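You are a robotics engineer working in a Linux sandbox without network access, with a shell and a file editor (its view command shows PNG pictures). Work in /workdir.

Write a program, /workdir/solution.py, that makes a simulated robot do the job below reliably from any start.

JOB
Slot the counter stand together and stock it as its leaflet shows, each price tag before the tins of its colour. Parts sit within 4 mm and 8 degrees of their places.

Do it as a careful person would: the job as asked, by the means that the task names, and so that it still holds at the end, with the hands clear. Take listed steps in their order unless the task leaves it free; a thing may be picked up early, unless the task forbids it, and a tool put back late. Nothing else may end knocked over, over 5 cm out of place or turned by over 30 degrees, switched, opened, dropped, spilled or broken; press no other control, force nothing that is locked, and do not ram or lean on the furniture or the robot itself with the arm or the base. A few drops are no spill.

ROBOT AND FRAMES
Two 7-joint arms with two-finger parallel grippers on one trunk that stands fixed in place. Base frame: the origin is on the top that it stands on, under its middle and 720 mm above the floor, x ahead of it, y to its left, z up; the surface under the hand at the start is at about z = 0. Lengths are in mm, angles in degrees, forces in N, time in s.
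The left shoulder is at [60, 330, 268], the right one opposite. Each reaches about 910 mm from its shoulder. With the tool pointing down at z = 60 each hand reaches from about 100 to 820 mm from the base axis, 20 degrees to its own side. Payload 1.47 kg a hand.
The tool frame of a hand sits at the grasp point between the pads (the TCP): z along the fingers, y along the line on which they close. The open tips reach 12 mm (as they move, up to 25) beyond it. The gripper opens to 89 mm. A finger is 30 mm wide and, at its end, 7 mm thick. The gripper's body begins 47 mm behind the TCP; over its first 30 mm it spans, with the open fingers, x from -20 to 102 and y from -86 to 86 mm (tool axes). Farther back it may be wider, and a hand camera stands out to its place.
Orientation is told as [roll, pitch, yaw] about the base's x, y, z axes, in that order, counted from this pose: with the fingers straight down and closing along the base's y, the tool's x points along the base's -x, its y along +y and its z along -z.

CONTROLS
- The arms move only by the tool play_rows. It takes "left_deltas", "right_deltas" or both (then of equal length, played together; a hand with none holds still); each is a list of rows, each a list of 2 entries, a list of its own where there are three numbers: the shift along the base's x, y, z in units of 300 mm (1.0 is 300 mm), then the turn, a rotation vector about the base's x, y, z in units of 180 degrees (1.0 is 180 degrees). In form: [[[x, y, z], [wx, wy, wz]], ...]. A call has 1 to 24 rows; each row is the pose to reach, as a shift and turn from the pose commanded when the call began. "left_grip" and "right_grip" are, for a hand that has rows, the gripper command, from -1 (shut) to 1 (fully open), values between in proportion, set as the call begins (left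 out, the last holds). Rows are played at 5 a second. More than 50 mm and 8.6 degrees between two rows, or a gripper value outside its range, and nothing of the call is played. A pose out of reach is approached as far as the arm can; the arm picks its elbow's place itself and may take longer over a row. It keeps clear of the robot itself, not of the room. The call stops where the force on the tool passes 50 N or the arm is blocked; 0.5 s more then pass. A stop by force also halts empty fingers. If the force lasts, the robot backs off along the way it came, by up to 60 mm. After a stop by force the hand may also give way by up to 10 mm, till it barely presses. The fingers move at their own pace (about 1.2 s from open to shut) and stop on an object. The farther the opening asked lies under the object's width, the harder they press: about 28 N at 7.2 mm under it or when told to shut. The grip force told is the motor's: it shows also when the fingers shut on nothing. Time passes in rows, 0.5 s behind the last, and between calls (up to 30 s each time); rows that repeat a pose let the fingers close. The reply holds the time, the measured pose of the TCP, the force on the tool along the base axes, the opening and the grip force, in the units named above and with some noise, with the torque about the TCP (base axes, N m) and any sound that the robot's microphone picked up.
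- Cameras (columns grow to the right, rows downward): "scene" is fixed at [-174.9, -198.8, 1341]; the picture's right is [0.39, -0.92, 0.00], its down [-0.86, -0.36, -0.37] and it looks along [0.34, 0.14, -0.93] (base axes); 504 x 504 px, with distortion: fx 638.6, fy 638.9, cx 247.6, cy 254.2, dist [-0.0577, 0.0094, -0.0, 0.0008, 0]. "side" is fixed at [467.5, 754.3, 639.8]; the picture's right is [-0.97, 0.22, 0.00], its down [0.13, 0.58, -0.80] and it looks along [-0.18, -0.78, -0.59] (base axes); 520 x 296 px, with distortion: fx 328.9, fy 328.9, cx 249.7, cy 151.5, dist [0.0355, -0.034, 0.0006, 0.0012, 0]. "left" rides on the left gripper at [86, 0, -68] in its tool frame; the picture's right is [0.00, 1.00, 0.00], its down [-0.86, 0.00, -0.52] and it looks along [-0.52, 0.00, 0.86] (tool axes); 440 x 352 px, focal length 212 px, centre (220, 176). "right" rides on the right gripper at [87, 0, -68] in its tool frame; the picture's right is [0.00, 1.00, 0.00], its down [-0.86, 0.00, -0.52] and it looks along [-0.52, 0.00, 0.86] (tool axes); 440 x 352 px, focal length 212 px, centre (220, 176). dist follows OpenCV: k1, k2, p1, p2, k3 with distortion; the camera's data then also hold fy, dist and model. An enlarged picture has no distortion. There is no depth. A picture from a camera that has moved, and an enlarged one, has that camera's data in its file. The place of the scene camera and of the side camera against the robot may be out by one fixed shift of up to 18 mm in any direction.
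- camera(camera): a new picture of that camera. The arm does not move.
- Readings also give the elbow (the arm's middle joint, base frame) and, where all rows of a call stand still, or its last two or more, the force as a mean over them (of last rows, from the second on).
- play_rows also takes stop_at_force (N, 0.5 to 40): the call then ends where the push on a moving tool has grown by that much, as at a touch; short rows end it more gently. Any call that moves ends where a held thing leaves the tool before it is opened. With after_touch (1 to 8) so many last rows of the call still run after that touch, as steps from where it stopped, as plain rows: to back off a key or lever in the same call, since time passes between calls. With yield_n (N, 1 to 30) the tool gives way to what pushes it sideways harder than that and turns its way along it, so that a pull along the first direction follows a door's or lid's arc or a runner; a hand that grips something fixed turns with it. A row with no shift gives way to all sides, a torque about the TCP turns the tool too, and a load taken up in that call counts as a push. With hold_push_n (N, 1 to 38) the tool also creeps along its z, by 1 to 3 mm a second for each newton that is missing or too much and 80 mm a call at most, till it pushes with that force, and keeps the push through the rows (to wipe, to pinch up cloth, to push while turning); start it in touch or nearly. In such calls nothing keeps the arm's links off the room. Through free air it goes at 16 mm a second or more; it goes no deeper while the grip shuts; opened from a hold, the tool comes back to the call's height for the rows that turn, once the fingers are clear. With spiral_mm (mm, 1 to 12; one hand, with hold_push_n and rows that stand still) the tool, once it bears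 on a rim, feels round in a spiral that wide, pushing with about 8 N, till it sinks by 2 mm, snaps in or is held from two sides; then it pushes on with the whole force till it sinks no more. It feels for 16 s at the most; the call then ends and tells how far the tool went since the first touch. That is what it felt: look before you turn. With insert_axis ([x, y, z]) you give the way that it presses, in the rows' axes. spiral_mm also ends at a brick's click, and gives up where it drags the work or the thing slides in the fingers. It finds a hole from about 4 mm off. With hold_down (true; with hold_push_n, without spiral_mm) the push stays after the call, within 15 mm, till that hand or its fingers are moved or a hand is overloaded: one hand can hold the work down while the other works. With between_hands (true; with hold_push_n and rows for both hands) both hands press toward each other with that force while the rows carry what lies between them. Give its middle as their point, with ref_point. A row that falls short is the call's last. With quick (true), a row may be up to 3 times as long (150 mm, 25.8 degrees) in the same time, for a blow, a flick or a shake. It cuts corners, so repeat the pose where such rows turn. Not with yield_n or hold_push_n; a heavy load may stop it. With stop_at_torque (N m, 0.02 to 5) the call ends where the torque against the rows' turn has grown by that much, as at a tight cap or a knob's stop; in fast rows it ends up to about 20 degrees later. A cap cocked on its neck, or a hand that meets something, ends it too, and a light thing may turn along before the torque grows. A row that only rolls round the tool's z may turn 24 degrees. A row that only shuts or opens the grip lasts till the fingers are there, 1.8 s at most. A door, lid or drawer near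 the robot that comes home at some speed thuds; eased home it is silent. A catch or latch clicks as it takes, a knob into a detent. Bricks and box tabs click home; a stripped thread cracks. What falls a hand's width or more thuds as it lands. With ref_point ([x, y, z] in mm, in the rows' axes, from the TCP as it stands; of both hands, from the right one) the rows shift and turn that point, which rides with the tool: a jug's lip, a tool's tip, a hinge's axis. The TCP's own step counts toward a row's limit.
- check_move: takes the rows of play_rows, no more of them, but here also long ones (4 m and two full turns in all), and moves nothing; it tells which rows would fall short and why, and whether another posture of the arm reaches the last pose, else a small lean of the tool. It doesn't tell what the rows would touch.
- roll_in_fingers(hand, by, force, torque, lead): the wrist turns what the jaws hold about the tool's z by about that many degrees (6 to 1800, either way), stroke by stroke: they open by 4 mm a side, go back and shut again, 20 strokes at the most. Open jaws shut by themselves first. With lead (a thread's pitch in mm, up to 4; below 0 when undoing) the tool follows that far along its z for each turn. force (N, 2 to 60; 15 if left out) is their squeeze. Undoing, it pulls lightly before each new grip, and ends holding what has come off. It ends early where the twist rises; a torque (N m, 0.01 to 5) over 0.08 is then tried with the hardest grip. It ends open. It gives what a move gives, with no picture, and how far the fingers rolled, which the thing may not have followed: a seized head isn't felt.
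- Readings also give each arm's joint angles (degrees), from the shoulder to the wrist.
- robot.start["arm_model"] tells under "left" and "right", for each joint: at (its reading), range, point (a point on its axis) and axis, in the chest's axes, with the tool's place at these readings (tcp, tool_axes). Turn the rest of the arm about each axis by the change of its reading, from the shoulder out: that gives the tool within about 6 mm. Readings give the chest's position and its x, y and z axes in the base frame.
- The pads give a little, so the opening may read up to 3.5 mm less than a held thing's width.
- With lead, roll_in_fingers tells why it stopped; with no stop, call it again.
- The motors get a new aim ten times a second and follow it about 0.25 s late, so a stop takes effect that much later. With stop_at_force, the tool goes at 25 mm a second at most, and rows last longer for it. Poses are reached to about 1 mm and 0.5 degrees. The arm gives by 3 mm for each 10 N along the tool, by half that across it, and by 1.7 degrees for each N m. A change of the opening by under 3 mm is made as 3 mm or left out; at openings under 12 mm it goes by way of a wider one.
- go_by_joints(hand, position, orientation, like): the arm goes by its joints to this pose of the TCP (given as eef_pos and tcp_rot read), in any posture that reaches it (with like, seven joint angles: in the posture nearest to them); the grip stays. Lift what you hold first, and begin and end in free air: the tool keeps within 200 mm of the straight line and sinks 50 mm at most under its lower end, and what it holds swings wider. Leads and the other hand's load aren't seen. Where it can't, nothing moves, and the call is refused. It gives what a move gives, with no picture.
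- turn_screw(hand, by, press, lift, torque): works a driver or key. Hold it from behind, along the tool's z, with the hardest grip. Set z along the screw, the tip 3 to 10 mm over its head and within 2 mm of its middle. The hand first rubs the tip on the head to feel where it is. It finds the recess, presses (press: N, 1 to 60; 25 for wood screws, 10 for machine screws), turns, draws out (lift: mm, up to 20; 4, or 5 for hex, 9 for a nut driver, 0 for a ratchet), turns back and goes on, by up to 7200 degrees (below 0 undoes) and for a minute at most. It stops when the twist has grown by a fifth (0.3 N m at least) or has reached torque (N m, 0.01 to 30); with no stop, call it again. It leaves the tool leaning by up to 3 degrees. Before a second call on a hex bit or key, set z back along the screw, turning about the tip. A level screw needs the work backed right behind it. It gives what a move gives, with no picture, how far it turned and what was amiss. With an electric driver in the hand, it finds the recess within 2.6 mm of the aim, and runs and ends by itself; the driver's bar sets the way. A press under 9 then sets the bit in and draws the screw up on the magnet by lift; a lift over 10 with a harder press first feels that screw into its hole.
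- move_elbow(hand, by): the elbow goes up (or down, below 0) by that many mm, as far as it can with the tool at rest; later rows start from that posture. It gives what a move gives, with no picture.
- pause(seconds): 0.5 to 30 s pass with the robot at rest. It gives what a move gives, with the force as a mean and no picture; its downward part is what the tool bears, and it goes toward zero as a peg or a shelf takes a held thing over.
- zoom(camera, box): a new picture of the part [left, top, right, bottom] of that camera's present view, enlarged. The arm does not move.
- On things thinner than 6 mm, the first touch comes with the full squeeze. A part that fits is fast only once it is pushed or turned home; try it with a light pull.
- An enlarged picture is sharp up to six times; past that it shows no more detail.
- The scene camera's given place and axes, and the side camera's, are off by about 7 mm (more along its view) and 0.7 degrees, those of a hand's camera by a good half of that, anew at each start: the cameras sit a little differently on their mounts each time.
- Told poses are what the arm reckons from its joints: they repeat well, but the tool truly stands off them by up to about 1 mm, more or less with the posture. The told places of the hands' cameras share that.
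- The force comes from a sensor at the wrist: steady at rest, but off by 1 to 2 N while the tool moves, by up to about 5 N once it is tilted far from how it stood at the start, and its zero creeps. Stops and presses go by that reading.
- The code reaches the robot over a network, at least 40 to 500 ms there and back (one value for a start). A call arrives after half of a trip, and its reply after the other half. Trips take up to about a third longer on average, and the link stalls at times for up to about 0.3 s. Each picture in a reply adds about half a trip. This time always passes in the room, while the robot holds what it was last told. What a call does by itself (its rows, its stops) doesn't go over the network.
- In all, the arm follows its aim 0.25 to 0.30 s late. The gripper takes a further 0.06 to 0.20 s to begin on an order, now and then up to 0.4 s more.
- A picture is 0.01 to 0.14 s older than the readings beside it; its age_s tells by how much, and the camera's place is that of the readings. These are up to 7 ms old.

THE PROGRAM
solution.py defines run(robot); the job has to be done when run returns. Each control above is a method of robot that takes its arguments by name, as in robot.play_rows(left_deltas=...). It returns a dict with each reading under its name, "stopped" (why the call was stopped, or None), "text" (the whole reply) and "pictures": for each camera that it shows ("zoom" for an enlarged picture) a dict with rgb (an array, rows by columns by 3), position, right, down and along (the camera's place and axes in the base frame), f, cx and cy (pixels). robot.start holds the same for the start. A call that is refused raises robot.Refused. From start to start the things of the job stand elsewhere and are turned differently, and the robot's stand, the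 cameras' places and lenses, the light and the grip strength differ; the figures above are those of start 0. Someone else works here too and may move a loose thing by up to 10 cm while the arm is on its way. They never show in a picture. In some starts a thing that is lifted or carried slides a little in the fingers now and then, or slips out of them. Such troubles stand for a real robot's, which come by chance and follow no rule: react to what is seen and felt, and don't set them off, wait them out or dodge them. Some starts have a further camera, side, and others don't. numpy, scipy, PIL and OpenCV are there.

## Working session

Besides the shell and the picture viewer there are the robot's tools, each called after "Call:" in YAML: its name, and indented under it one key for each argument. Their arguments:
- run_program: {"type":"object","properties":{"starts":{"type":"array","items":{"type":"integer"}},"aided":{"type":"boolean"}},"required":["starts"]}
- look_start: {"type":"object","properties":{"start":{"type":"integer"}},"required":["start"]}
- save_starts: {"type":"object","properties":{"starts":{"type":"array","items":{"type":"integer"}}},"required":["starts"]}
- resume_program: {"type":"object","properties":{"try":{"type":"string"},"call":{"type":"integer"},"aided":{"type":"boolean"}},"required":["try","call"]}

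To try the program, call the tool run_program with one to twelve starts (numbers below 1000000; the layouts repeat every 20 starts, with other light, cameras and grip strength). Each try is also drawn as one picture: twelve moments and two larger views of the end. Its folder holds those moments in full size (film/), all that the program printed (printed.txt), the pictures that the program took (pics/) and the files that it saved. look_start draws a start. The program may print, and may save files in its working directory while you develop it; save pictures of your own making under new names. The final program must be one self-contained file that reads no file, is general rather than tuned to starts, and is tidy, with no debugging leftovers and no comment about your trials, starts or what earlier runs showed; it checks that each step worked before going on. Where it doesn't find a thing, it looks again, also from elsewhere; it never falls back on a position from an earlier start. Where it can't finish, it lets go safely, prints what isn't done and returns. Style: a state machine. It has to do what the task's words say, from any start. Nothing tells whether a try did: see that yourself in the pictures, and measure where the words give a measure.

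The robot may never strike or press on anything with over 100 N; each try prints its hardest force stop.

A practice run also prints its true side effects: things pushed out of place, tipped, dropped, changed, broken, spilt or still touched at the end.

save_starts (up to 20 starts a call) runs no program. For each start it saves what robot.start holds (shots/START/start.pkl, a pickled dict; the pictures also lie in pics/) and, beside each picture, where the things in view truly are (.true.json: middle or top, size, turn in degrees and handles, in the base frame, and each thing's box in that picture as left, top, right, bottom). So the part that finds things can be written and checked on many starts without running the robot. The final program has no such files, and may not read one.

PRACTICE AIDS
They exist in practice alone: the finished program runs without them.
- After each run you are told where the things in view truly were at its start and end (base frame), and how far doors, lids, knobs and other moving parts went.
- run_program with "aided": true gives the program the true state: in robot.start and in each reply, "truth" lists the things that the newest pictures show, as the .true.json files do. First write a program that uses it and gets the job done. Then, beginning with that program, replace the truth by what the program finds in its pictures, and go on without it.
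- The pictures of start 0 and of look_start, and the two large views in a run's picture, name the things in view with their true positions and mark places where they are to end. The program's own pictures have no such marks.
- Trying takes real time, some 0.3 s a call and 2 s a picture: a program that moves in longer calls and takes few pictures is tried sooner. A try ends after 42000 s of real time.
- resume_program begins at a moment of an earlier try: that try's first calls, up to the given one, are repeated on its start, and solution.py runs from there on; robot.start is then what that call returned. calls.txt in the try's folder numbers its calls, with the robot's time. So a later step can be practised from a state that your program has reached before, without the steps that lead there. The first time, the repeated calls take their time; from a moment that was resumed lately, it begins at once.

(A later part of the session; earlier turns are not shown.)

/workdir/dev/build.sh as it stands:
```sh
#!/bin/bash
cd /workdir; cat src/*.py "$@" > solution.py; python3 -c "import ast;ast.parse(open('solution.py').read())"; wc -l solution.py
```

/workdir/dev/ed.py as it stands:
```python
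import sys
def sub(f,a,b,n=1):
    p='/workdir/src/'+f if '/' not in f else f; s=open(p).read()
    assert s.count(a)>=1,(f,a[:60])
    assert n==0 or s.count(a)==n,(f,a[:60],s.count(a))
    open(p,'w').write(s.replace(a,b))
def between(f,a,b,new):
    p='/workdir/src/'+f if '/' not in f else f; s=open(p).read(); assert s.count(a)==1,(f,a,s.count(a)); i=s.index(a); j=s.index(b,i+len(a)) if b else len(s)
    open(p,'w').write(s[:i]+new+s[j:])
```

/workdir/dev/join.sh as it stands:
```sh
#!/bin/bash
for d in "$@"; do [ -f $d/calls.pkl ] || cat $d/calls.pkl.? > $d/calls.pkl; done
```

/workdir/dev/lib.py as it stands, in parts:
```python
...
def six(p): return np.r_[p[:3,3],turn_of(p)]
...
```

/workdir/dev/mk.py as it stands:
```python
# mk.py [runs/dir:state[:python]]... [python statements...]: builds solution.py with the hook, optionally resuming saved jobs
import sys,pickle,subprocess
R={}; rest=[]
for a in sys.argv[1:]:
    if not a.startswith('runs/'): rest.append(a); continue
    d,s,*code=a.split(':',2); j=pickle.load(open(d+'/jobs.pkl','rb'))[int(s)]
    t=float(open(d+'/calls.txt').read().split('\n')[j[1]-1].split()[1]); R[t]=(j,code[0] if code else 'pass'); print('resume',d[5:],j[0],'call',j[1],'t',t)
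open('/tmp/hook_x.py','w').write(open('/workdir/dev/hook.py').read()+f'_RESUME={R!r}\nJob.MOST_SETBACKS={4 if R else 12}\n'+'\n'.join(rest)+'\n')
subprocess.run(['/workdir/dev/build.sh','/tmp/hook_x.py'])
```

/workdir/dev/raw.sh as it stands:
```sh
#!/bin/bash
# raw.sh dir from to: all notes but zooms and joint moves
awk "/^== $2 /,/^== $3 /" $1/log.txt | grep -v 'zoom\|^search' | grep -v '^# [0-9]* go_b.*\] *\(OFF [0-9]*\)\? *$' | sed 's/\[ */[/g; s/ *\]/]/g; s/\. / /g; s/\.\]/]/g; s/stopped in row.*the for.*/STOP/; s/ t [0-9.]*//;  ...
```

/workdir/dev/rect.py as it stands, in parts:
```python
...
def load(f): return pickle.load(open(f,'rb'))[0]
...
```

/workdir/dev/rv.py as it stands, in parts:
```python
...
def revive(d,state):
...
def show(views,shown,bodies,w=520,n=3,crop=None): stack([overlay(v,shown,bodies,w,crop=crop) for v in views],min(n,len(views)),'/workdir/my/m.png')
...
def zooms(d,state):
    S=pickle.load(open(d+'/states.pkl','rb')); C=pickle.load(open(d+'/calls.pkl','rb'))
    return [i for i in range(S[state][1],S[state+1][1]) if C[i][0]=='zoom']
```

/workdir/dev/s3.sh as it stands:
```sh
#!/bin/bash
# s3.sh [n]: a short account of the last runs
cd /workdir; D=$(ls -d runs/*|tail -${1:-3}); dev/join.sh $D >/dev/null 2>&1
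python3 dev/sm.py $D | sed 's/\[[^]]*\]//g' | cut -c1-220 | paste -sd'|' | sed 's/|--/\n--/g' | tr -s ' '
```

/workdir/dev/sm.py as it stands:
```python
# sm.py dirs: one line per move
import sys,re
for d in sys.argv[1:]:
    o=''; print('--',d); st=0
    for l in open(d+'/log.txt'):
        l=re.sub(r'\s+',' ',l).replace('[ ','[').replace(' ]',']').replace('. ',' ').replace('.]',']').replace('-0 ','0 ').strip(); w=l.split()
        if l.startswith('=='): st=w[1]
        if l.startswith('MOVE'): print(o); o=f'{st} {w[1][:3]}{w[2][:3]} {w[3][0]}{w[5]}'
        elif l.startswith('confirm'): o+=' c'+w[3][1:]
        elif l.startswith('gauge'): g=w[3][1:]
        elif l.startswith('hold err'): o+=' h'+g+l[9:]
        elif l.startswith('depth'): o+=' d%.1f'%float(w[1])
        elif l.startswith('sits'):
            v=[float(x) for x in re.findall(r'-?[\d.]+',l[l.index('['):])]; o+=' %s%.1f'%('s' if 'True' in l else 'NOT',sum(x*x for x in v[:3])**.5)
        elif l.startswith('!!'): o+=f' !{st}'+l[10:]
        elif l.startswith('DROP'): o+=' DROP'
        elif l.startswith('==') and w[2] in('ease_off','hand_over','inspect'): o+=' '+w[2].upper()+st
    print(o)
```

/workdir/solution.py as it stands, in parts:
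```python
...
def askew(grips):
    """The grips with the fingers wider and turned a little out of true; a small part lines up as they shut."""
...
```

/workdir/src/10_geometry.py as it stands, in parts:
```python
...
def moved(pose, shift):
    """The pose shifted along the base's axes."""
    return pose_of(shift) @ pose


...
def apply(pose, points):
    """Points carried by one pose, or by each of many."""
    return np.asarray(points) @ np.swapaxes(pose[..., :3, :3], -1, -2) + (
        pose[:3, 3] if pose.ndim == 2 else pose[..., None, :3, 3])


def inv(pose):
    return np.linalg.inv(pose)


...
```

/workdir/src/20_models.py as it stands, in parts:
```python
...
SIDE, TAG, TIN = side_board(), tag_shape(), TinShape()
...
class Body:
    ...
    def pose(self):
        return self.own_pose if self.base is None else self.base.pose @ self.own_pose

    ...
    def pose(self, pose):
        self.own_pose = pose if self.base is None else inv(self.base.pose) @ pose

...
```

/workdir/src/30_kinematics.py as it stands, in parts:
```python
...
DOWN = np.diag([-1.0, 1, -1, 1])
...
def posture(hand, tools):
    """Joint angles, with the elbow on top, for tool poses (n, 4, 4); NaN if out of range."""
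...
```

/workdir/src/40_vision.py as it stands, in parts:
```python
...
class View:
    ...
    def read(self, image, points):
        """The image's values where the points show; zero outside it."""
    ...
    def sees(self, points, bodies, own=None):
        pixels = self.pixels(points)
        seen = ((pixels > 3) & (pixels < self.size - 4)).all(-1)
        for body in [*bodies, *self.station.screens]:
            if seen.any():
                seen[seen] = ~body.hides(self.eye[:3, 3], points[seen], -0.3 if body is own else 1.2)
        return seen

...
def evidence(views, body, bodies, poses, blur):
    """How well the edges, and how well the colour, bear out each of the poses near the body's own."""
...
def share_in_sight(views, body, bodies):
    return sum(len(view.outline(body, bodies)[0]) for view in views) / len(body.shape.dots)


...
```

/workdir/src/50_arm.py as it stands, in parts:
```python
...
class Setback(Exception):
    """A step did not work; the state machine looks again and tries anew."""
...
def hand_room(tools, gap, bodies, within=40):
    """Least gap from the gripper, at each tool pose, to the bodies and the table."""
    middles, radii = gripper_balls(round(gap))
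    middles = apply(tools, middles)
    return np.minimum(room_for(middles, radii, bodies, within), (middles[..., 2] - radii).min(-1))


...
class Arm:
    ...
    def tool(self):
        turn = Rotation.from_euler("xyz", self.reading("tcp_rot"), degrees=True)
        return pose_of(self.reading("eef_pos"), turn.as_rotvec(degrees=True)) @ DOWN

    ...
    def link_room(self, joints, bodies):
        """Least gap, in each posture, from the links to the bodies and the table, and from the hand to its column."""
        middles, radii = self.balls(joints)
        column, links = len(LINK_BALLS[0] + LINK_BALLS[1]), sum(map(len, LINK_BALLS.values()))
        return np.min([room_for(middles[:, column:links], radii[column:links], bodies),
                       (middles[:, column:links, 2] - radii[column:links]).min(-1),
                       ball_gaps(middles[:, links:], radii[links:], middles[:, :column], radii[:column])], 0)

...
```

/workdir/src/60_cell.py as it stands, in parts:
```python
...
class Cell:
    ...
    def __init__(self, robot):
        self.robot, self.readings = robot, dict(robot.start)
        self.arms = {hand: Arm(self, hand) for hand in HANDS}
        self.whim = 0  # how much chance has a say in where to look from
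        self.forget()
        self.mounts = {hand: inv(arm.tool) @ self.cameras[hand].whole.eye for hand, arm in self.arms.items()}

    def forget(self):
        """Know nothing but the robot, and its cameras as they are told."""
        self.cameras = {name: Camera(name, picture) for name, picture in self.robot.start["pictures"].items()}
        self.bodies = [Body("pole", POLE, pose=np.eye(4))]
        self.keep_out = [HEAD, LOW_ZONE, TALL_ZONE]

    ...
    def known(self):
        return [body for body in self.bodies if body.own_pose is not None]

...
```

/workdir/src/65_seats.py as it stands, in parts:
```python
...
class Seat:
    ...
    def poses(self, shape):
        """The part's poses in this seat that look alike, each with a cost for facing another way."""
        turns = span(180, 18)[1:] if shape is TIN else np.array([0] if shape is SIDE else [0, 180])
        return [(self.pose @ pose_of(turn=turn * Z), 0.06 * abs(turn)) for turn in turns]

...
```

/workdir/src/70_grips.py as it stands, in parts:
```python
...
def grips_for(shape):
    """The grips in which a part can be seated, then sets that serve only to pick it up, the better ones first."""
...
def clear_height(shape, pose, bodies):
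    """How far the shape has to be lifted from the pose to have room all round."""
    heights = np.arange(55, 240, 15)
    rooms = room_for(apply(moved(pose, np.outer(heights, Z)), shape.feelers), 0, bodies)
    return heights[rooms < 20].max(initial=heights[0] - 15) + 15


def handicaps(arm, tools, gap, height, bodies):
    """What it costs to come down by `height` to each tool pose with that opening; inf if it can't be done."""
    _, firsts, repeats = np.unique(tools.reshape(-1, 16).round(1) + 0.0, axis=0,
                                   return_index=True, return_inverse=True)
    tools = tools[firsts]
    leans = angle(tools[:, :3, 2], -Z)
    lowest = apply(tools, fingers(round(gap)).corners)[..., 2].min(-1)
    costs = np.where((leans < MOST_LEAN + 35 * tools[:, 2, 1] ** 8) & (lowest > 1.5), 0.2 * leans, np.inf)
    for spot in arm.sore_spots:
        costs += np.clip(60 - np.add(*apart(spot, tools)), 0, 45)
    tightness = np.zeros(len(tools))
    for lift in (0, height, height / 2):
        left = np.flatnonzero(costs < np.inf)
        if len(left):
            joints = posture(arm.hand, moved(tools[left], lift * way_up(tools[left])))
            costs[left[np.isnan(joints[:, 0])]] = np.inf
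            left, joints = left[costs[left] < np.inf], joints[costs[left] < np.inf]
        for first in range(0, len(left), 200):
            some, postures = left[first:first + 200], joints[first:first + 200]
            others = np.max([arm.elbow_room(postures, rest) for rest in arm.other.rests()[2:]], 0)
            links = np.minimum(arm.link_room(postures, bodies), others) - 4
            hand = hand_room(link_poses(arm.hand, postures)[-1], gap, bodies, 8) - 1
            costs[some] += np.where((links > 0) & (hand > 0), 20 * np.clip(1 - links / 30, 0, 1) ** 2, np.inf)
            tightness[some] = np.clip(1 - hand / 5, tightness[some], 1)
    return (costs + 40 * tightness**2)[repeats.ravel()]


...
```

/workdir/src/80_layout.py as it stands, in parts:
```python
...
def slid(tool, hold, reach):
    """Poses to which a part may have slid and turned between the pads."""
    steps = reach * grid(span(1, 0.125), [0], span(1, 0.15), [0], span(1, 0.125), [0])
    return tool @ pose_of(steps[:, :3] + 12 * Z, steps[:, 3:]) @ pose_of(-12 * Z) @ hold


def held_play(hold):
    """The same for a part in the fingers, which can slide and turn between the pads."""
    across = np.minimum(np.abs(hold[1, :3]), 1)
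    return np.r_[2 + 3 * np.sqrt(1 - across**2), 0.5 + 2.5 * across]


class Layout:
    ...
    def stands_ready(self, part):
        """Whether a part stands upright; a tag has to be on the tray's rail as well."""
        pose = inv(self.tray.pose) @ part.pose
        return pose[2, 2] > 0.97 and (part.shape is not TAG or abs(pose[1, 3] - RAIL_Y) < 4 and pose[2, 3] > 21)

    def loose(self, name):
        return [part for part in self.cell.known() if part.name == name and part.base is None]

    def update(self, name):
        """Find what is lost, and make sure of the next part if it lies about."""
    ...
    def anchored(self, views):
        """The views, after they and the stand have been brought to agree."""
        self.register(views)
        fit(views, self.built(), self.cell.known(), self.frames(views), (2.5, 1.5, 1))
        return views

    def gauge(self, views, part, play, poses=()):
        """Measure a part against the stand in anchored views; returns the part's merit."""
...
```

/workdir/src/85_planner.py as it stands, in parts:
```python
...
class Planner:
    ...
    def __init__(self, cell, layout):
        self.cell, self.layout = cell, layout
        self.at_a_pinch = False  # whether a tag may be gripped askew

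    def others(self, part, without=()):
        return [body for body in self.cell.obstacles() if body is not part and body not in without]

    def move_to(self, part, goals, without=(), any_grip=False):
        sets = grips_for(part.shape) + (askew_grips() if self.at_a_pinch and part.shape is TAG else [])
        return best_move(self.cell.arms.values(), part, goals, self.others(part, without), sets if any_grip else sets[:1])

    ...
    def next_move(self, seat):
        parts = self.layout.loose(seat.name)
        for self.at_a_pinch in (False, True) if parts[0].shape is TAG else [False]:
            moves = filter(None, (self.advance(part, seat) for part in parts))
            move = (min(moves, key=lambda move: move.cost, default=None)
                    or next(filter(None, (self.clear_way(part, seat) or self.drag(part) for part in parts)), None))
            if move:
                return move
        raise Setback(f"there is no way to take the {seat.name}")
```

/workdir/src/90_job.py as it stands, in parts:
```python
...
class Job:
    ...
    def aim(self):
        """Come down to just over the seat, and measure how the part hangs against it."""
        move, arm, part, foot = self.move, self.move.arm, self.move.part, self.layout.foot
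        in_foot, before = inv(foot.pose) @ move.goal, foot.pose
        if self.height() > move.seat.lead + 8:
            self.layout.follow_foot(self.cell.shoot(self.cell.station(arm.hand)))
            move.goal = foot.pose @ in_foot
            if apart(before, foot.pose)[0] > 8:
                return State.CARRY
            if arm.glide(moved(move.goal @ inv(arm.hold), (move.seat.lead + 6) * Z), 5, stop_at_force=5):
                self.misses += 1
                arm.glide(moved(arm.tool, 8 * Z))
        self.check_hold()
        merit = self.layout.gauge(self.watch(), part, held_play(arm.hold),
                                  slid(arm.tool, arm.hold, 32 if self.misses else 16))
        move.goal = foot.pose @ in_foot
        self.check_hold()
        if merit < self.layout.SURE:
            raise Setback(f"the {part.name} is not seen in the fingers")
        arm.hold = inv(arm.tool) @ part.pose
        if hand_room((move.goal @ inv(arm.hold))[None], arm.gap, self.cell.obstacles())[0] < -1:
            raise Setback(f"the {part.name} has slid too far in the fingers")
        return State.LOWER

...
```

```bash
cd /workdir && dev/raw.sh runs/049_start98 116 123 | cut -c1-110; cat > /tmp/a.py <<'E'
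exec(open('/workdir/dev/rv.py').read())
d='runs/049_start98'
job,cell,lay,V=revive(d,118); C=pickle.load(open(d+'/calls.pkl','rb'))
z=zooms(d,118); print(z)
for i in range(z[-1]): 
    if not isinstance(C[i][2],str): cell.readings.update({k:v for k,v in C[i][2].items() if k!='pictures'})
m=job.move; m.part.pose=m.arm.tool@m.arm.hold
show([V[i] for i in z[1:]],[m.part],cell.known(),w=420,n=3)
E
python3 /tmp/a.py
```

```text
== 116 grasp pandan tin
# 626 r [361.6 -203.7 132.9] [0.2 8.9 -179.8] F [-0.7 -0.1 -0.9] gap 49.30 
# 627 r [361.9 -203.7 87.8] [0.2 8.9 -179.8] F [-0.4 0.1 -0.8] gap 49.30 
# 628 r [362 -203.8 88] [0 9.1 -179.8] F [-0.6 0.1 -0.6] gap 44.50 
# 629 r [362.2 -203.3 117.6] [0 9.1 -179.8] F [-0.4 0.1 -1.8] gap 44.50 
# 630 r [361.9 -203.3 142.4] [0 9.1 -179.8] F [-0.6 -0.3 -1.5] gap 44.50 
== 117 carry pandan tin
== 118 aim pandan tin
# 634 r [289.1 4.6 210.8] [-0.5 9.2 -90.5] F [-0.9 0.4 -1.5] gap 44.50 
# 635 r [287.4 4.2 146] [0 8.9 -90.4] F [-0.4 0.4 -1.6] gap 44.50 
 gauge pandan tin 0.29 3
!! SETBACK the pandan tin is not seen in the fingers
== 119 recover pandan tin
# 660 r [287.4 4.1 326.6] [0 8.9 -90.4] F [-0.5 0.3 -1.9] gap 44.50 
== 120 carry pandan tin
== 121 aim pandan tin
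# 664 r [287.4 4.9 210.4] [0 8.9 -90.4] F [-0.6 0 -1.3] gap 44.50 
# 665 r [287.5 4 145.9] [0 8.9 -90.4] F [-1.1 0.3 -1.2] gap 44.50 
 gauge pandan tin 0.28 3
!! SETBACK the pandan tin is not seen in the fingers
== 122 recover pandan tin
# 696 r [287.5 3.5 326.1] [0 8.9 -90.4] F [-0.5 0.4 -1.5] gap 44.50 
== 123 carry pandan tin
[633, 637, 651, 659]
```

View /workdir/my/m.png

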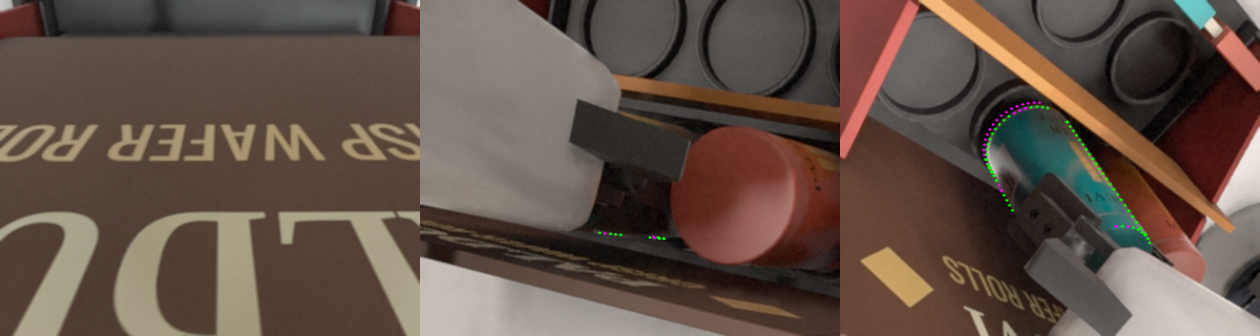

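```bash
cd /workdir && cat src/65_seats.py; cat >> /tmp/a.py <<'E'
vs=lay.anchored([V[i] for i in z[1:]])
print(lay.gauge(vs,m.part,held_play(m.arm.hold),slid(m.arm.tool,m.arm.hold,16)), six(inv(m.arm.tool@m.arm.hold)@m.part.pose))
for v in vs:
    p=apply(m.part.pose,TIN.skin); p=p[v.sees(p,cell.known(),m.part)]
    print(evidence([v],m.part,cell.known(),m.part.pose[None],0.6).T, share_in_sight([v],m.part,cell.known()), len(p), np.percentile(v.read(np.float32(v.chroma-v.camera.cast),p),(10,50,90),0).ravel() if len(p) else '')
E
python3 /tmp/a.py
```

```text
# ------------------------------------------------------------------- seats

@dataclass
class Seat:
    """A part's place in the stand, in the foot's frame."""
    name: str
    pose: np.ndarray
    way_in: np.ndarray  # offsets from the place, from just clear of the seat to past all that may catch
    pushes: tuple = (15, 24)  # the forces to try in pressing the part home
    part: Body = None
    tries: int = 0

    @property
    def lead(self):
        return self.way_in[0, 2]

    def way_from(self, height):
        """What is left of the way in, for a part at that height."""
        passed = max((self.way_in[:, 2] >= height).sum(), 1)
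        return [np.minimum(self.way_in[passed - 1], (np.inf, np.inf, height)), *self.way_in[passed:]]

    def poses(self, shape):
        """The part's poses in this seat that look alike, each with a cost for facing another way."""
        turns = span(180, 18)[1:] if shape is TIN else np.array([0] if shape is SIDE else [0, 180])
        return [(self.pose @ pose_of(turn=turn * Z), 0.06 * abs(turn)) for turn in turns]

    def watched_from(self, foot):
        """Directions from which a part in this seat shows its face."""
        turns = (-35, 0, 35, 145, 180, 215) if "board" in self.name else (-50, -25, 0, 25, 50)
        return [(foot.pose @ self.pose @ pose_of(turn=turn * Z))[:3, :3] @ (0, -1, 0.9) for turn in turns]


def seats_for(flavours):
    """The seats in the order of the leaflet's steps, for the flavours from left to right."""
    def straight(first_mouth, last_mouth):
        return np.outer((first_mouth + 4, last_mouth - 6), Z)

    side_z, groove, clip = PLATE_TOP + SIDE.high[2], GROOVE_TOP - PLATE_TOP, 2 * TAG_HALF[2] - TAG_BRIDGE
    seats = [Seat("side board", pose_of((x, 0, side_z), 90 * Z), straight(groove, groove))
             for x in (-GROOVE_X, GROOVE_X)]
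    for name in ("header", "middle", "front"):
        (y, floor), (height, depth) = SIDE_SLOTS[name], CROSS_BOARDS[name]
        top = side_z + floor - depth + height
        way_in = straight(side_rim(y + MOUTH_HALF) - floor + depth, side_rim(y) - floor)
        if name == "header":  # the sides rock until it holds them, so it straddles them behind their slots first
            way_in = np.array([way_in[0] + 4 * Y, (0, 4, depth - 6), (0, 0.5, depth - 11), way_in[1]])
        seats.append(Seat(f"{name} board", pose_of((0, y, top - height / 2)), way_in))
    columns = list(zip(flavours, (-RING_X, 0, RING_X)))
    seats += [Seat(f"{flavour} tag", pose_of((x, y, top + TAG_BRIDGE - TAG_HALF[2])), straight(clip, clip))
              for flavour, x in columns]
    ring = straight(RING_HEIGHT, RING_HEIGHT + 2)
    return seats + [Seat(f"{flavour} tin", pose_of((x, row, floor + TIN_HEIGHT / 2)), ring, (8, 16))
                    for row, floor in ((RING_Y, STEP_TOP), (-RING_Y, PLATE_TOP)) for flavour, x in columns]


[633, 637, 651, 659]
  gauge pandan tin 0.29 3
0.28509454555942215 [0.23 1.69 0.89 0.07 0.19 0.01]
[[0. 0.]] 0.0 0 
[[0.15 0.01]] 0.1527777777777778 15 [ 0.05 -0.16  0.19 -0.07  0.31  0.02]
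[[0.34 0.44]] 0.6319444444444444 77 [-1.12 -0.26 -0.05 -0.01  0.28  0.05]
```

```bash
cd /workdir && cat > /tmp/e.py <<'E'
exec(open('/workdir/dev/ed.py').read())
sub('90_job.py','''        if merit < self.layout.SURE:
            raise Setback(f"the {part.name} is not seen in the fingers")
        arm.hold''','''        if merit < 0.8 * self.layout.SURE:
            raise Setback(f"the {part.name} is not seen in the fingers")
        arm.hold''')
E
python3 /tmp/e.py; sed -n 20,40p dev/plan.py; export OMP_NUM_THREADS=1; (timeout 560 python3 dev/plan.py 1 3 4 5 7 8 > /tmp/p1 2>&1 &  timeout 560 python3 dev/plan.py 10 11 14 16 17 18 19 > /tmp/p2 2>&1; wait); cat /tmp/p1 /tmp/p2 | cut -c1-400
```

```text
    except Exception as e: print(k,'ERR',e); continue
    out=[]; t0=time.process_time(); pl=Planner(cell,lay)
    for seat in seats_for(FLAVOURS):
        for p in lay.parts:
            if p.own_pose is None: p.pose=pose_of((2000,0,0))
        for n in range(6):
            try: m=pl.next_move(seat)
            except Setback: m=None; break
            l=angle((m.part.pose@m.grip)[:3,2],-Z); l2=angle((m.goal@m.grip)[:3,2],-Z); m.part.pose=m.goal; t='%s%d/%d'%(m.arm.hand[0],m.cost,l)
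            if m.seat: out.append(t if "tag" in seat.name else ""); m.part.rest_on(lay.foot); break
            out.append('[%s %s/%d>%d,%d,%d]'%(m.part.name[:3]+m.part.name[-4:],t,l2,*m.goal[:3,3]))
        if not (m and m.seat): out.append('NONE:'+seat.name); p=[p for p in lay.parts if p.name==seat.name and p.base is None][0]; p.pose=lay.foot.pose@seat.pose; p.rest_on(lay.foot)
    print(k,'yaw %d'%heading(lay.foot.pose),' '.join(out),'cpu %d'%(time.process_time()-t0),flush=True)
1 yaw 172  [heaoard l76/0/0>403,398,85]     r56/29 [pan tag r67/0/0>295,-510,13] r29/0 [str tin r38/0/0>280,-510,47] l38/9       cpu 33
3 yaw 13  [heaoard l76/0/0>403,348,85]     r53/29 r88/19 [van tag l112/2/2>490,-180,5] [van tag l112/44/45>490,-180,13] l29/0       cpu 24
4 yaw 15  [heaoard l76/0/0>403,398,85]     r99/50 [pan tag r169/29/59>490,-150,13] l39/9 [str tin r38/0/0>280,-510,47] l38/9       cpu 29
5 yaw 150  [heaoard l76/0/0>395,314,85]     r53/29 [van tin l33/0/0>490,-225,47] l67/9 [str tin r61/0/0>130,-540,47] l88/9       cpu 32
7 yaw -91  [heaoard l76/0/0>403,348,85]     r68/29 r55/29 [pan tin r43/14/14>265,-540,47] [str tin l43/0/0>130,-105,47] [van tag l83/0/0>130,90,13] l29/0       cpu 62
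8 yaw -98  [heaoard l87/0/0>403,298,85]     r85/20 [pan tag l80/8/37>130,90,13] l29/0 [pan tin r54/0/0>130,-540,47] r66/29       cpu 25
10 yaw -180  [heaoard l76/0/0>403,398,85]     [str tin r38/0/0>280,-510,47] [str tag l62/14/14>130,-105,13] l29/0 [van tin l40/0/0>130,-105,47] [pan tag l140/10/9>130,105,5] [pan tag r99/59/29>130,105,13] r29/0 [pan tin r44/0/0>160,-540,47] [van tag l67/14/14>130,105,13] r29/0       cpu 73
11 yaw 92  [heaoard l76/0/0>359,431,85]     r146/39 [pan tag r132/15/9>220,-510,5] [pan tag r139/44/45>295,-450,13] r85/0 [van tin l50/0/0>130,105,47] r104/39       cpu 23
14 yaw -84  [heaoard l76/0/0>413,414,85]     [str tin r47/14/14>265,-510,47] [pan tin r47/0/0>160,-540,47] [str tag l107/21/22>130,-105,13] l29/0 [van tin l45/0/0>130,-105,47] l27/0 r55/19       cpu 69
16 yaw 104  [heaoard l76/0/0>403,448,85]     [pan tin r37/0/0>280,-450,47] [str tag l74/14/14>130,-75,13] l29/0 r88/39 [str tin r45/0/0>190,-525,47] l27/0       cpu 49
17 yaw -94  [heaoard l76/0/0>403,398,85]     r76/39 r55/29 [van tin r38/0/0>280,-510,47] [van tag r126/2/2>130,-90,5] [van tag r132/44/45>130,-90,13] l29/0       cpu 29
18 yaw -1  [heaoard l76/0/0>416,395,85]     r76/29 [pan tag r56/11/0>220,-510,13] r32/0 [str tin r38/0/0>280,-510,47] l38/9       cpu 32
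19 yaw -92  [heaoard l76/0/0>403,398,85]     r85/39 l34/0 r61/29       cpu 22
```

```bash
cd /workdir && python3 dev/mk.py
```

```text
2773 solution.py
```

Call:
run_program:
  starts: [116,99,112]

```text
start 116: the program ran to its end; ended at 2207 s after 1046 calls; force stops 0; side effects: none; picture: runs/050_start116/film.png
truly, at the start (base frame, mm): stand foot middle [357.0, 47.0, 27.0], turned 104.0 degrees; sloping side board middle [315.0, 340.0, 65.0], turned -90.0 degrees; sloping side board middle [359.0, 340.0, 65.0], turned -90.0 degrees; low front board middle [227.0, 340.0, 28.0], turned -90.0 degrees; middle board middle [271.0, 340.0, 32.0], turned -90.0 degrees; header board middle [403.0, 340.0, 86.0], turned -90.0 degrees; strawberry price tag middle [206.0, -305.0, 18.0], turned -88.0 degrees; strawberry wafer tin middle [287.0, -230.0, 52.0], turned -90.0 degrees; strawberry wafer tin middle [362.0, -306.0, 52.0], turned -90.0 degrees; pandan price tag middle [220.0, -154.0, 26.0], turned -90.0 degrees; pandan wafer tin middle [287.0, -306.0, 52.0], turned -90.0 degrees; pandan wafer tin middle [362.0, -154.0, 52.0], turned -90.0 degrees; vanilla price tag middle [220.0, -230.0, 26.0], turned -90.0 degrees; vanilla wafer tin middle [267.0, -140.0, 52.0], turned -179.0 degrees; vanilla wafer tin middle [362.0, -230.0, 52.0], turned -90.0 degrees; strawberry wafer multipack middle [501.0, -356.0, 257.0], turned 87.0 degrees
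truly, at the end (base frame, mm): stand foot middle [357.0, 47.0, 27.0], turned 104.0 degrees; sloping side board middle [382.0, -54.0, 69.0], turned -166.0 degrees; sloping side board middle [331.0, 150.0, 69.0], turned -166.0 degrees; low front board middle [421.0, 64.0, 48.0], turned 104.0 degrees; middle board middle [357.0, 48.0, 74.0], turned 104.0 degrees; header board middle [292.0, 32.0, 138.0], turned 104.0 degrees; strawberry price tag middle [436.0, 3.0, 60.0], turned -76.0 degrees; strawberry wafer tin middle [340.0, -21.0, 93.0], turned 114.0 degrees; strawberry wafer tin middle [405.0, -5.0, 60.0], turned 104.0 degrees; pandan price tag middle [421.0, 63.0, 60.0], turned -75.0 degrees; pandan wafer tin middle [325.0, 39.0, 93.0], turned 86.0 degrees; pandan wafer tin middle [389.0, 55.0, 60.0], turned 86.0 degrees; vanilla price tag middle [406.0, 123.0, 60.0], turned 104.0 degrees; vanilla wafer tin middle [311.0, 98.0, 93.0], turned 15.0 degrees; vanilla wafer tin middle [374.0, 115.0, 60.0], turned 104.0 degrees; strawberry wafer multipack middle [501.0, -356.0, 257.0], turned 87.0 degrees
truly, parts that move: cardboard liner flap turns from 0 (shut) to 93 (open) degrees: 93 at the start, 93 to 93 on the way, 93 at the end
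Setback: the strawberry tin has slid too far in the fingers.
Setback: the strawberry tin has slid too far in the fingers.
The stand is built and stocked.

start 99: the program ran to its end; ended at 1624 s after 820 calls; force stops 0; side effects: none; picture: runs/050_start99/film.png
truly, at the start (base frame, mm): stand foot middle [318.0, 7.0, 27.0], turned -92.0 degrees; sloping side board middle [315.0, 290.0, 65.0], turned -90.0 degrees; sloping side board middle [359.0, 290.0, 65.0], turned -90.0 degrees; low front board middle [227.0, 290.0, 28.0], turned -90.0 degrees; middle board middle [271.0, 290.0, 32.0], turned -90.0 degrees; header board middle [403.0, 290.0, 86.0], turned -90.0 degrees; strawberry price tag middle [201.0, -349.0, 26.0], turned -93.0 degrees; strawberry wafer tin middle [271.0, -277.0, 52.0], turned -93.0 degrees; strawberry wafer tin middle [343.0, -356.0, 52.0], turned -93.0 degrees; pandan price tag middle [208.0, -198.0, 26.0], turned -93.0 degrees; pandan wafer tin middle [268.0, -353.0, 52.0], turned -93.0 degrees; pandan wafer tin middle [350.0, -204.0, 52.0], turned -93.0 degrees; vanilla price tag middle [205.0, -274.0, 26.0], turned -93.0 degrees; vanilla wafer tin middle [288.0, -186.0, 52.0], turned 2.0 degrees; vanilla wafer tin middle [346.0, -280.0, 52.0], turned -93.0 degrees; strawberry wafer multipack middle [501.0, -406.0, 257.0], turned 87.0 degrees
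truly, at the end (base frame, mm): stand foot middle [318.0, 7.0, 27.0], turned -92.0 degrees; sloping side board middle [323.0, 111.0, 69.0], turned -2.0 degrees; sloping side board middle [314.0, -99.0, 69.0], turned -2.0 degrees; low front board middle [252.0, 9.0, 48.0], turned -92.0 degrees; middle board middle [318.0, 6.0, 74.0], turned -92.0 degrees; header board middle [384.0, 3.0, 138.0], turned -92.0 degrees; strawberry price tag middle [255.0, 72.0, 60.0], turned 87.0 degrees; strawberry wafer tin middle [354.0, 67.0, 93.0], turned -96.0 degrees; strawberry wafer tin middle [287.0, 70.0, 60.0], turned -113.0 degrees; pandan price tag middle [252.0, 8.0, 60.0], turned -92.0 degrees; pandan wafer tin middle [285.0, 7.0, 60.0], turned -61.0 degrees; pandan wafer tin middle [351.0, 6.0, 93.0], turned -95.0 degrees; vanilla price tag middle [249.0, -54.0, 60.0], turned 87.0 degrees; vanilla wafer tin middle [348.0, -58.0, 93.0], turned -1.0 degrees; vanilla wafer tin middle [282.0, -54.0, 60.0], turned -95.0 degrees; left full carton flap middle [234.0, -705.0, 402.0], turned to 243.0 degrees (shut 0.0, open 190.0)
truly, parts that move: left full carton flap turns from 0 (shut) to 190 (open) degrees: 243 at the start, 243 to 243 on the way, 243 at the end
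The stand is built and stocked.

start 112: the program ran to its end; ended at 1817 s after 776 calls; force stops 0; side effects: none; picture: runs/050_start112/film.png
truly, at the start (base frame, mm): stand foot middle [334.0, -34.0, 27.0], turned -1.0 degrees; sloping side board middle [316.0, 281.0, 65.0], turned -95.0 degrees; sloping side board middle [360.0, 277.0, 65.0], turned -95.0 degrees; low front board middle [228.0, 289.0, 28.0], turned -95.0 degrees; middle board middle [272.0, 285.0, 32.0], turned -95.0 degrees; header board middle [404.0, 273.0, 86.0], turned -95.0 degrees; strawberry price tag middle [202.0, -337.0, 26.0], turned -93.0 degrees; strawberry wafer tin middle [273.0, -265.0, 52.0], turned -93.0 degrees; strawberry wafer tin middle [343.0, -345.0, 52.0], turned -93.0 degrees; pandan price tag middle [210.0, -185.0, 26.0], turned -93.0 degrees; pandan wafer tin middle [255.0, -339.0, 52.0], turned 164.0 degrees; pandan wafer tin middle [352.0, -194.0, 52.0], turned -93.0 degrees; vanilla price tag middle [206.0, -261.0, 26.0], turned -93.0 degrees; vanilla wafer tin middle [277.0, -189.0, 52.0], turned -93.0 degrees; vanilla wafer tin middle [348.0, -269.0, 52.0], turned -93.0 degrees; strawberry wafer multipack middle [501.0, -406.0, 257.0], turned 87.0 degrees
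truly, at the end (base frame, mm): stand foot middle [334.0, -34.0, 27.0], turned -1.0 degrees; sloping side board middle [229.0, -31.0, 69.0], turned 89.0 degrees; sloping side board middle [439.0, -36.0, 69.0], turned 89.0 degrees; low front board middle [333.0, -99.0, 48.0], turned -1.0 degrees; middle board middle [334.0, -33.0, 74.0], turned -1.0 degrees; header board middle [336.0, 33.0, 138.0], turned -1.0 degrees; strawberry price tag middle [271.0, -98.0, 60.0], turned 179.0 degrees; strawberry wafer tin middle [274.0, 1.0, 93.0], turned 29.0 degrees; strawberry wafer tin middle [343.0, -345.0, 52.0], turned -93.0 degrees; pandan price tag middle [334.0, -99.0, 60.0], turned -1.0 degrees; pandan wafer tin middle [255.0, -339.0, 52.0], turned 163.0 degrees; pandan wafer tin middle [352.0, -194.0, 52.0], turned -93.0 degrees; vanilla price tag middle [395.0, -100.0, 60.0], turned -1.0 degrees; vanilla wafer tin middle [280.0, -495.0, 48.0], turned -93.0 degrees; vanilla wafer tin middle [348.0, -270.0, 52.0], turned -93.0 degrees; left full carton flap middle [234.0, -705.0, 402.0], turned to 243.0 degrees (shut 0.0, open 190.0)
truly, parts that move: left full carton flap turns from 0 (shut) to 190 (open) degrees: 243 at the start, 243 to 243 on the way, 243 at the end; cardboard liner flap turns from 0 (shut) to 93 (open) degrees: 93 at the start, 93 to 93 on the way, 93 at the end
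Setback: there is no way to take the pandan tin.
Setback: there is no way to take the pandan tin.
Setback: there is no way to take the pandan tin.
Setback: there is no way to take the pandan tin.
Setback: there is no way to take the pandan tin.
Setback: there is no way to take the pandan tin.
Setback: there is no way to take the pandan tin.
Setback: there is no way to take the pandan tin.
Setback: there is no way to take the pandan tin.
Setback: there is no way to take the pandan tin.
Setback: there is no way to take the pandan tin.
Setback: there is no way to take the pandan tin.
Not done: pandan tin, vanilla tin, strawberry tin, pandan tin, vanilla tin
```

```bash
cd /workdir && dev/s3.sh
```

```text
-- runs/050_start112| c.66 c.62 c.68 c.68 c.68 c.50|3 sidboa l28 c.72 h.72 d-0.1 s0.4|12 heaboa l76 c.55 d-0.3 c.50|19 sidboa l51 c.72 h.75 d-0.0 s0.1|28 heaboa l25 c.58 h.61 d0.2 s1.4|37 midboa r37 c.64 h.64 EASE_OFF43 h.64 d-1.4 s1.1|49 froboa r62 c.76 h.70 d-0.1 s0.8|58 strtag r79 c.83 h.65 d-0.3 s0.8|67 vantin r38 c.65 d-0.3 c.62|74 pantag l29 c.82 h.66 d-0.3 s1.2|83 vantag r66 c.79 h.59 d0.1 s0.4|92 strtin l67 c.66 h.54 d0.6 s1.4 !101 there is no way to take the pandan tin INSPECT103 s0.4 s0.9 s0.8 s0.7 s0.3 s0.5 s1.3 s0.5 s1.1 !104 there is no way to take the pandan tin INSPECT106 s0.5 s0.7 s0.8 s0.6 s0.3 s0.6 s
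-- runs/050_start116| c.65 c.61 c.57 c.67 c.65 c.49|3 sidboa l28 c.69 h.73 d0.0 s0.5|12 heaboa l76 c.53 d0.2 c.46|19 sidboa l51 c.67 h.76 d-0.0 s0.2|28 heaboa l25 c.56 h.53 d0.8 s2.0|37 midboa r36 c.63 h.67 d-0.0 s0.4|46 froboa r74 c.74 h.76 d1.4 s0.6 c.84|55 pantin r37 c.75 d-0.5 c.68 c.82|62 strtag l68 c.79 d-1.5 c.74 c.74|69 strtag l30 c.78 h.64 d0.5 s0.4|78 pantag r90 c.81 h.55 d0.6 s0.8|87 vantag r84 c.83 h.69 d-0.0 s0.5|96 strtin l65 c.70 h.70 d4.2 EASE_OFF103 h.73 d-3.4 NOT8.8|109 strtin l64 c.79|111 strtin l66 c.79 h.70 d-7.1 EASE_OFF117 h.75 d2.3 NOT10.9|123 strtin l66 c.58 !127 the strawberry tin has slid too far in the fingers !130 the strawberry tin has slid too far in the fingers d-0.2 c.62 INSPECT136 s1.4 s1.2 s1.4 s1.0 s0.8 s0.4 s0.6 s0.7|137 strtin r65 c.71 h.53 d0.1 s0.5|146 pantin r84 c.64 h.49 d0.4 s0.6|155 vantin l76 c.58 h.55 d0.3 s1.1|164 strtin l69 c.75 h.66 d-0.2 s0.7|173 pantin l83 c.66 h.55 d0.1 s0.6|182 vantin l84 c.69 h.63 d-0.2 s0.3 INSPECT192 s1.0 s1.4 s1.3 s0.9 s0.9 s0.4 s0.7 s0.9 s0.2 s0.5 s1.0 s0.7 s0.5 s0.4
-- runs/050_start99| c.63 c.59 c.68 c.56 c.56|3 sidboa l28 c.69 h.70 d0.0 s0.1|12 heaboa l76 c.54 d-0.3 c.42|19 sidboa l51 c.63 h.76 d0.1 s0.4|28 heaboa l25 c.55 h.63 d0.4 s1.1|37 midboa r36 c.67 h.71 d0.5 s0.2|46 froboa r62 c.72 h.74 d0.8 s1.6|55 strtag r70 c.85 h.67 d0.5 s1.5|64 pantag l38 c.80 h.60 d-0.3 s1.6|73 vantag l110 c.73 h.72 d0.7 s1.2|82 strtin l64 c.73 h.61 d1.7 s0.9|91 pantin r74 c.70 h.57 d0.8 s1.7|100 vantin r69 c.62 h.65 d0.6 s0.2|109 strtin r62 c.74 h.50 d0.5 s0.5|118 pantin r79 c.73 h.63 d-0.2 s0.5|127 vantin l88 c.73 h.65 d0.2 s0.9 INSPECT137 s0.4 s1.0 s0.8 s0.5 s1.3 s1.4 s1.5 s1.6 s0.6 s1.4 s0.6 s1.2 s0.5 s0.8
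```

```bash
cd /workdir && cat > /tmp/a.py <<'E'
exec(open('/workdir/dev/rv.py').read()); _ECHO=False
d='runs/050_start112'
job,cell,lay,V=revive(d,101); seat=next(x for x in job.seats if x.part is None); pl=job.planner
print([(b.name,six(b.pose).round()) for b in (lay.foot,lay.leaflet,lay.crates)])
g=grips_for(TIN)[0]
for part in lay.loose(seat.name):
  bodies=pl.others(part); print(six(part.pose).round(1),lay.stands_ready(part))
  goals=np.array([lay.foot.pose@p for p,c in seat.poses(TIN)])
  for arm in cell.arms.values():
    pk=handicaps(arm,part.pose@g.poses,49,clear_height(TIN,part.pose,bodies),bodies+[part])
    pt=handicaps(arm,goals[0]@g.poses,49,clear_height(TIN,goals[0],bodies),bodies)
    print(arm.hand,(pk<np.inf).sum(),(pt<np.inf).sum(),clear_height(TIN,goals[0],bodies))
    for k in np.flatnonzero(pt<np.inf): print('  ',six(inv(lay.foot.pose)@goals[0]@g.poses[k]@DOWN).round(),round(pt[k]))
    hr=hand_room(goals[0]@g.poses,49,bodies,8)
  for k in np.argsort(-hr)[:14]:
    T=goals[0]@g.poses[k]; o=[]
    for arm in cell.arms.values():
      J=posture(arm.hand,moved(T,np.outer((0,100,205),Z))); J=np.nan_to_num(J); o.append((arm.link_room(J,bodies).round(),[b.name for b in bodies if arm.link_room(J,[b]).min()<4],hand_room(moved(T,np.outer((0,100,205),Z)),49,bodies).round(1)))
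    print(six(inv(lay.foot.pose)@T@DOWN).round(),*o)
  break
E
python3 /tmp/a.py | sed 's/array//g' | tr -s ' '
```

```text
[('stand foot', ([335., -34., -0., -0., 0., -1.])), ('leaflet', ([515., 134., 0., 0., 0., -96.])), ('crates', ([ 420., -242., 0., 0., 0., -90.]))]
[ 351.9 -193.1 51.2 -0. -0. -90. ] True
left 290 0 190
right 247 0 190
[ 4. 20. 140. 0. 54. -72.] (([40., 40., 40.]), [], ([ 2.1, 19. , 40. ])) (([-43., -43., -36.]), ['crates'], ([ 2.1, 19. , 40. ]))
[ 4. 20. 140. -0. -54. 108.] (([-43., -43., 40.]), ['crates'], ([ 2.1, 19. , 40. ])) (([-43., -43., -36.]), ['crates'], ([ 2.1, 19. , 40. ]))
[ 3. 23. 141. -0. 45. -72.] (([40., 40., 11.]), [], ([ 1.1, 17.6, 40. ])) (([-12., -12., 11.]), ['crates'], ([ 1.1, 17.6, 40. ]))
[ 3. 23. 141. -0. -45. 108.] (([-12., -12., 11.]), ['crates'], ([ 1.1, 17.6, 40. ])) (([-12., -12., 11.]), ['crates'], ([ 1.1, 17.6, 40. ]))
[ 0. 26. 137. 0. 45. -90.] (([37., 37., 40.]), [], ([ 0.7, 17.9, 40. ])) (([37., 37., 40.]), [], ([ 0.7, 17.9, 40. ]))
[ 0. 26. 137. -0. -45. 90.] (([37., 37., 40.]), [], ([ 0.7, 17.9, 40. ])) (([37., 37., 40.]), [], ([ 0.7, 17.9, 40. ]))
[ 0. 22. 141. -0. -45. 90.] (([35., 35., 40.]), [], ([ 0.7, 23.9, 40. ])) (([35., 35., 40.]), [], ([ 0.7, 23.9, 40. ]))
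[ 0. 22. 141. 0. 45. -90.] (([35., 35., 40.]), [], ([ 0.7, 23.9, 40. ])) (([35., 35., 40.]), [], ([ 0.7, 23.9, 40. ]))
[ 0. 31. 135. -0. 27. -90.] (([40., 40., 40.]), [], ([ 0.7, 10.8, 40. ])) (([40., 40., 40.]), [], ([ 0.7, 10.8, 40. ]))
[ 0. 31. 135. 0. -27. 90.] (([40., 40., 40.]), [], ([ 0.7, 10.8, 40. ])) (([40., 40., 40.]), [], ([ 0.7, 10.8, 40. ]))
[ 0. 25. 142. -0. -36. 90.] (([40., 40., 40.]), [], ([ 0.7, 20.3, 40. ])) (([40., 40., 40.]), [], ([ 0.7, 20.3, 40. ]))
[ 0. 25. 142. 0. 36. -90.] (([40., 40., 40.]), [], ([ 0.7, 20.3, 40. ])) (([40., 40., 40.]), [], ([ 0.7, 20.3, 40. ]))
[ 0. 28. 140. -0. 27. -90.] (([40., 40., 40.]), [], ([ 0.7, 15.9, 40. ])) (([40., 40., 40.]), [], ([ 0.7, 15.9, 40. ]))
[ 0. 28. 140. 0. -27. 90.] (([40., 40., 40.]), [], ([ 0.7, 15.9, 40. ])) (([40., 40., 40.]), [], ([ 0.7, 15.9, 40. ]))
```

```bash
cd /workdir && cat > /tmp/e.py <<'E'
exec(open('/workdir/dev/ed.py').read())
sub('70_grips.py','gap, bodies, 8) - 1\n','gap, bodies, 8) - arm.cell.margin\n')
sub('60_cell.py','''        self.forget()
''','''        self.margin = 1  # the least room for the fingers in a planned grip
        self.forget()
''')
sub('85_planner.py','''self.at_a_pinch = False  # whether''','''self.askew = False  # whether''')
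sub('85_planner.py','''if self.at_a_pinch and''','''if self.askew and''')
sub('85_planner.py','''        parts = self.layout.loose(seat.name)
        for self.at_a_pinch in (False, True) if parts[0].shape is TAG else [False]:
''','''        """The best move towards filling the seat; at a pinch, the fingers may brush a neighbour or grip askew."""
        parts = self.layout.loose(seat.name)
        for self.cell.margin, self.askew in [(1, False), (-0.8, False)] + [(1, True)] * (parts[0].shape is TAG):
''')
E
python3 /tmp/e.py; dev/raw.sh runs/050_start116 98 123 | grep -v "^== .* \(carry\|release\)" | cut -c1-110; grep -n "def gauge" -B3 -A8 dev/hook.py | head -30; grep -n "gauge" dev/hook.py
```

```text
== 98 grasp strawberry tin
# 547 l [285.7 -230 135.2] [0.2 18 -179.7] F [-1.7 0 -0.2] gap 48.90 
# 548 l [284.9 -230 89.5] [0.2 18 -179.8] F [-1.4 0 -0.3] gap 48.90 
# 549 l [285 -230.4 90] [0.2 18 -179.8] F [-1 -0.3 -0.3] gap 44.40 
# 550 l [285.1 -230.3 119.4] [0.1 17.9 -179.8] F [-1.2 0.1 -1.2] gap 44.40 
# 551 l [285.2 -230.1 145.4] [0.2 17.9 -179.8] F [-1.1 -0.1 -1.3] gap 44.40 
== 100 aim strawberry tin
# 558 l [340.5 -20.9 213.8] [-0.1 18.1 14.1] F [-1.4 0.1 -0.4] gap 44.40 
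# 559 l [339.6 -21.6 149] [-0.1 18.1 14.2] F [-1.1 0 -0.6] gap 44.40 
 gauge strawberry tin 0.70 3
hold err [2.6 0.2 4.8 -1.1 -0.2 -0.1]
== 101 lower strawberry tin
# 573 l [340.4 -20.5 139.6] [-0.2 19.2 14.1] F [-1.6 0 -1] gap 44.40 
# 574 l [341.2 -20.6 131.5] [-0.2 18.9 14.1] F [0.3 0.6 -0.5] gap 44.40 
== 102 press strawberry tin
# 575 l [340.7 -21.1 131.3] [-0.2 18.8 14.1] F [-1.1 0.4 0] gap 44.40 STOP
# 576 l [340.8 -21.2 131.2] [-0.2 18.8 14.1] F [-1.6 0.6 0.7] gap 44.40 STOP
depth 4.22
== 103 ease_off strawberry tin
# 577 l [340.8 -20.5 139.2] [-0.2 18.9 14.1] F [-1.5 0.3 -1.1] gap 44.40 
== 104 aim strawberry tin
 gauge strawberry tin 0.73 3
hold err [2.8 -0.9 -2.5 -2.1 -0.1 -0.2]
== 105 lower strawberry tin
# 584 l [341.2 -19.7 138.8] [-0.4 20.3 14.5] F [-1.4 0.6 -0.8] gap 44.40 
# 585 l [341 -19.8 138.6] [-0.4 20.3 14.5] F [-1.4 0.3 -1] gap 44.40 
== 106 press strawberry tin
# 586 l [341.4 -20.3 131.1] [-0.3 19.7 14.6] F [-0.9 0.6 0.2] gap 44.40 STOP
depth -3.42
# 587 l [340.8 -19.6 130.9] [-0.1 20.5 14.6] F [-1.6 0.3 -0.3] gap 49.10 
# 588 l [341.2 -19.4 175.8] [-0.1 20.4 14.7] F [-1.5 0.2 -0.4] gap 49.10 
== 108 check strawberry tin
 gauge strawberry tin 0.62 2
sits strawberry tin False [3.7 -1.4 -7.9 -1.9 -1.1 -2.7]
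# 593 l [340.5 -19.2 255] [0 21.1 14.7] F [-1.7 0.5 -0.1] gap 49.10 
== 109 choose 
MOVE strawberry tin left cost 64 [339.7 -14.3 84.4 -2 -1 101.4] -> strawberry tin grip [-0 -0.4 39.2 0 18 -90]
== 110 reach strawberry tin
 confirm strawberry tin 0.79 [-5.9 -1.6 0.9 0 -0.4 -0] [97 99 25]
== 111 choose 
MOVE strawberry tin left cost 66 [342.4 -19.8 85.3 -1.9 -1.4 101.4] -> strawberry tin grip [-0 -0.4 39.2 0 18 
== 112 reach strawberry tin
 confirm strawberry tin 0.79 [-0.2 0.2 0.6 -0.2 0.3 -0] [100 99 25]
== 113 grasp strawberry tin
# 609 l [342 -20.3 169.9] [0.1 18 11.4] F [-1.6 0.4 -0.3] gap 49.10 
# 610 l [342.2 -20 125] [0.1 18 11.4] F [-1.7 0.2 0] gap 49.10 
# 611 l [342.3 -20.1 125.5] [0.1 18 11.4] F [-1.6 0 0.4] gap 44.40 
== 114 aim strawberry tin
 gauge strawberry tin 0.70 3
hold err [3.3 3.3 -0.7 0 0.7 -0.4]
== 115 lower strawberry tin
# 622 l [343.6 -21.1 125.5] [0.4 17.5 14.9] F [-1.7 0.5 0.4] gap 44.40 
== 116 press strawberry tin
# 623 l [343.7 -21.1 125.5] [0.5 17.6 14.8] F [-2.1 0.8 2.3] gap 44.40 
depth -7.06
== 117 ease_off strawberry tin
# 624 l [343.1 -20.8 133] [0.5 17.6 14.9] F [-1.8 0.3 -1.2] gap 44.40 
== 118 aim strawberry tin
 gauge strawberry tin 0.75 3
hold err [2.8 -2 2.6 -6.4 0.7 -0.5]
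== 119 lower strawberry tin
# 631 l [342.1 -20.5 133.9] [0.5 23.9 14.8] F [0.2 0.8 -1.1] gap 44.40 
# 632 l [341.8 -20.6 133.9] [0.5 23.8 14.7] F [0.7 1 -1.2] gap 44.40 
== 120 press strawberry tin
# 633 l [342.4 -21.1 131.9] [0.6 24.1 14.7] F [-1.1 1.1 0.1] gap 44.40 STOP
# 634 l [343.4 -20.7 131.6] [0.4 24.2 14.4] F [0.4 1.5 0] gap 44.40 STOP
depth 2.27
# 635 l [341.9 -20.9 131.6] [0.8 24.4 15.1] F [-1.3 0.7 -0.3] gap 49.10 
# 636 l [342.1 -20.8 176.7] [0.7 24.4 15.1] F [-1.5 0.5 -0.3] gap 49.10 
== 122 check strawberry tin
 gauge strawberry tin 0.58 2
sits strawberry tin False [-0.7 -10.8 1.4 6 -0 -2.6]
# 641 l [341.1 -22 256.9] [0.7 24.4 15.6] F [-1.6 0.5 -0.3] gap 49.10 
== 123 choose 
61:_gauge=Layout.gauge
62:def _gauge2(s,v,part,*a): r=_gauge(s,v,part,*a); note('  gauge',part.name,float(r),len(v)); return r
63:Layout.gauge=_gauge2
71:    if who not in('search','gauge'): note(' ',who+'0'*(who=='gauge'),body.name,float(m),_six(inv(p)@body.pose),(np.array(support(views,body,bodies))*100).astype(int))
```

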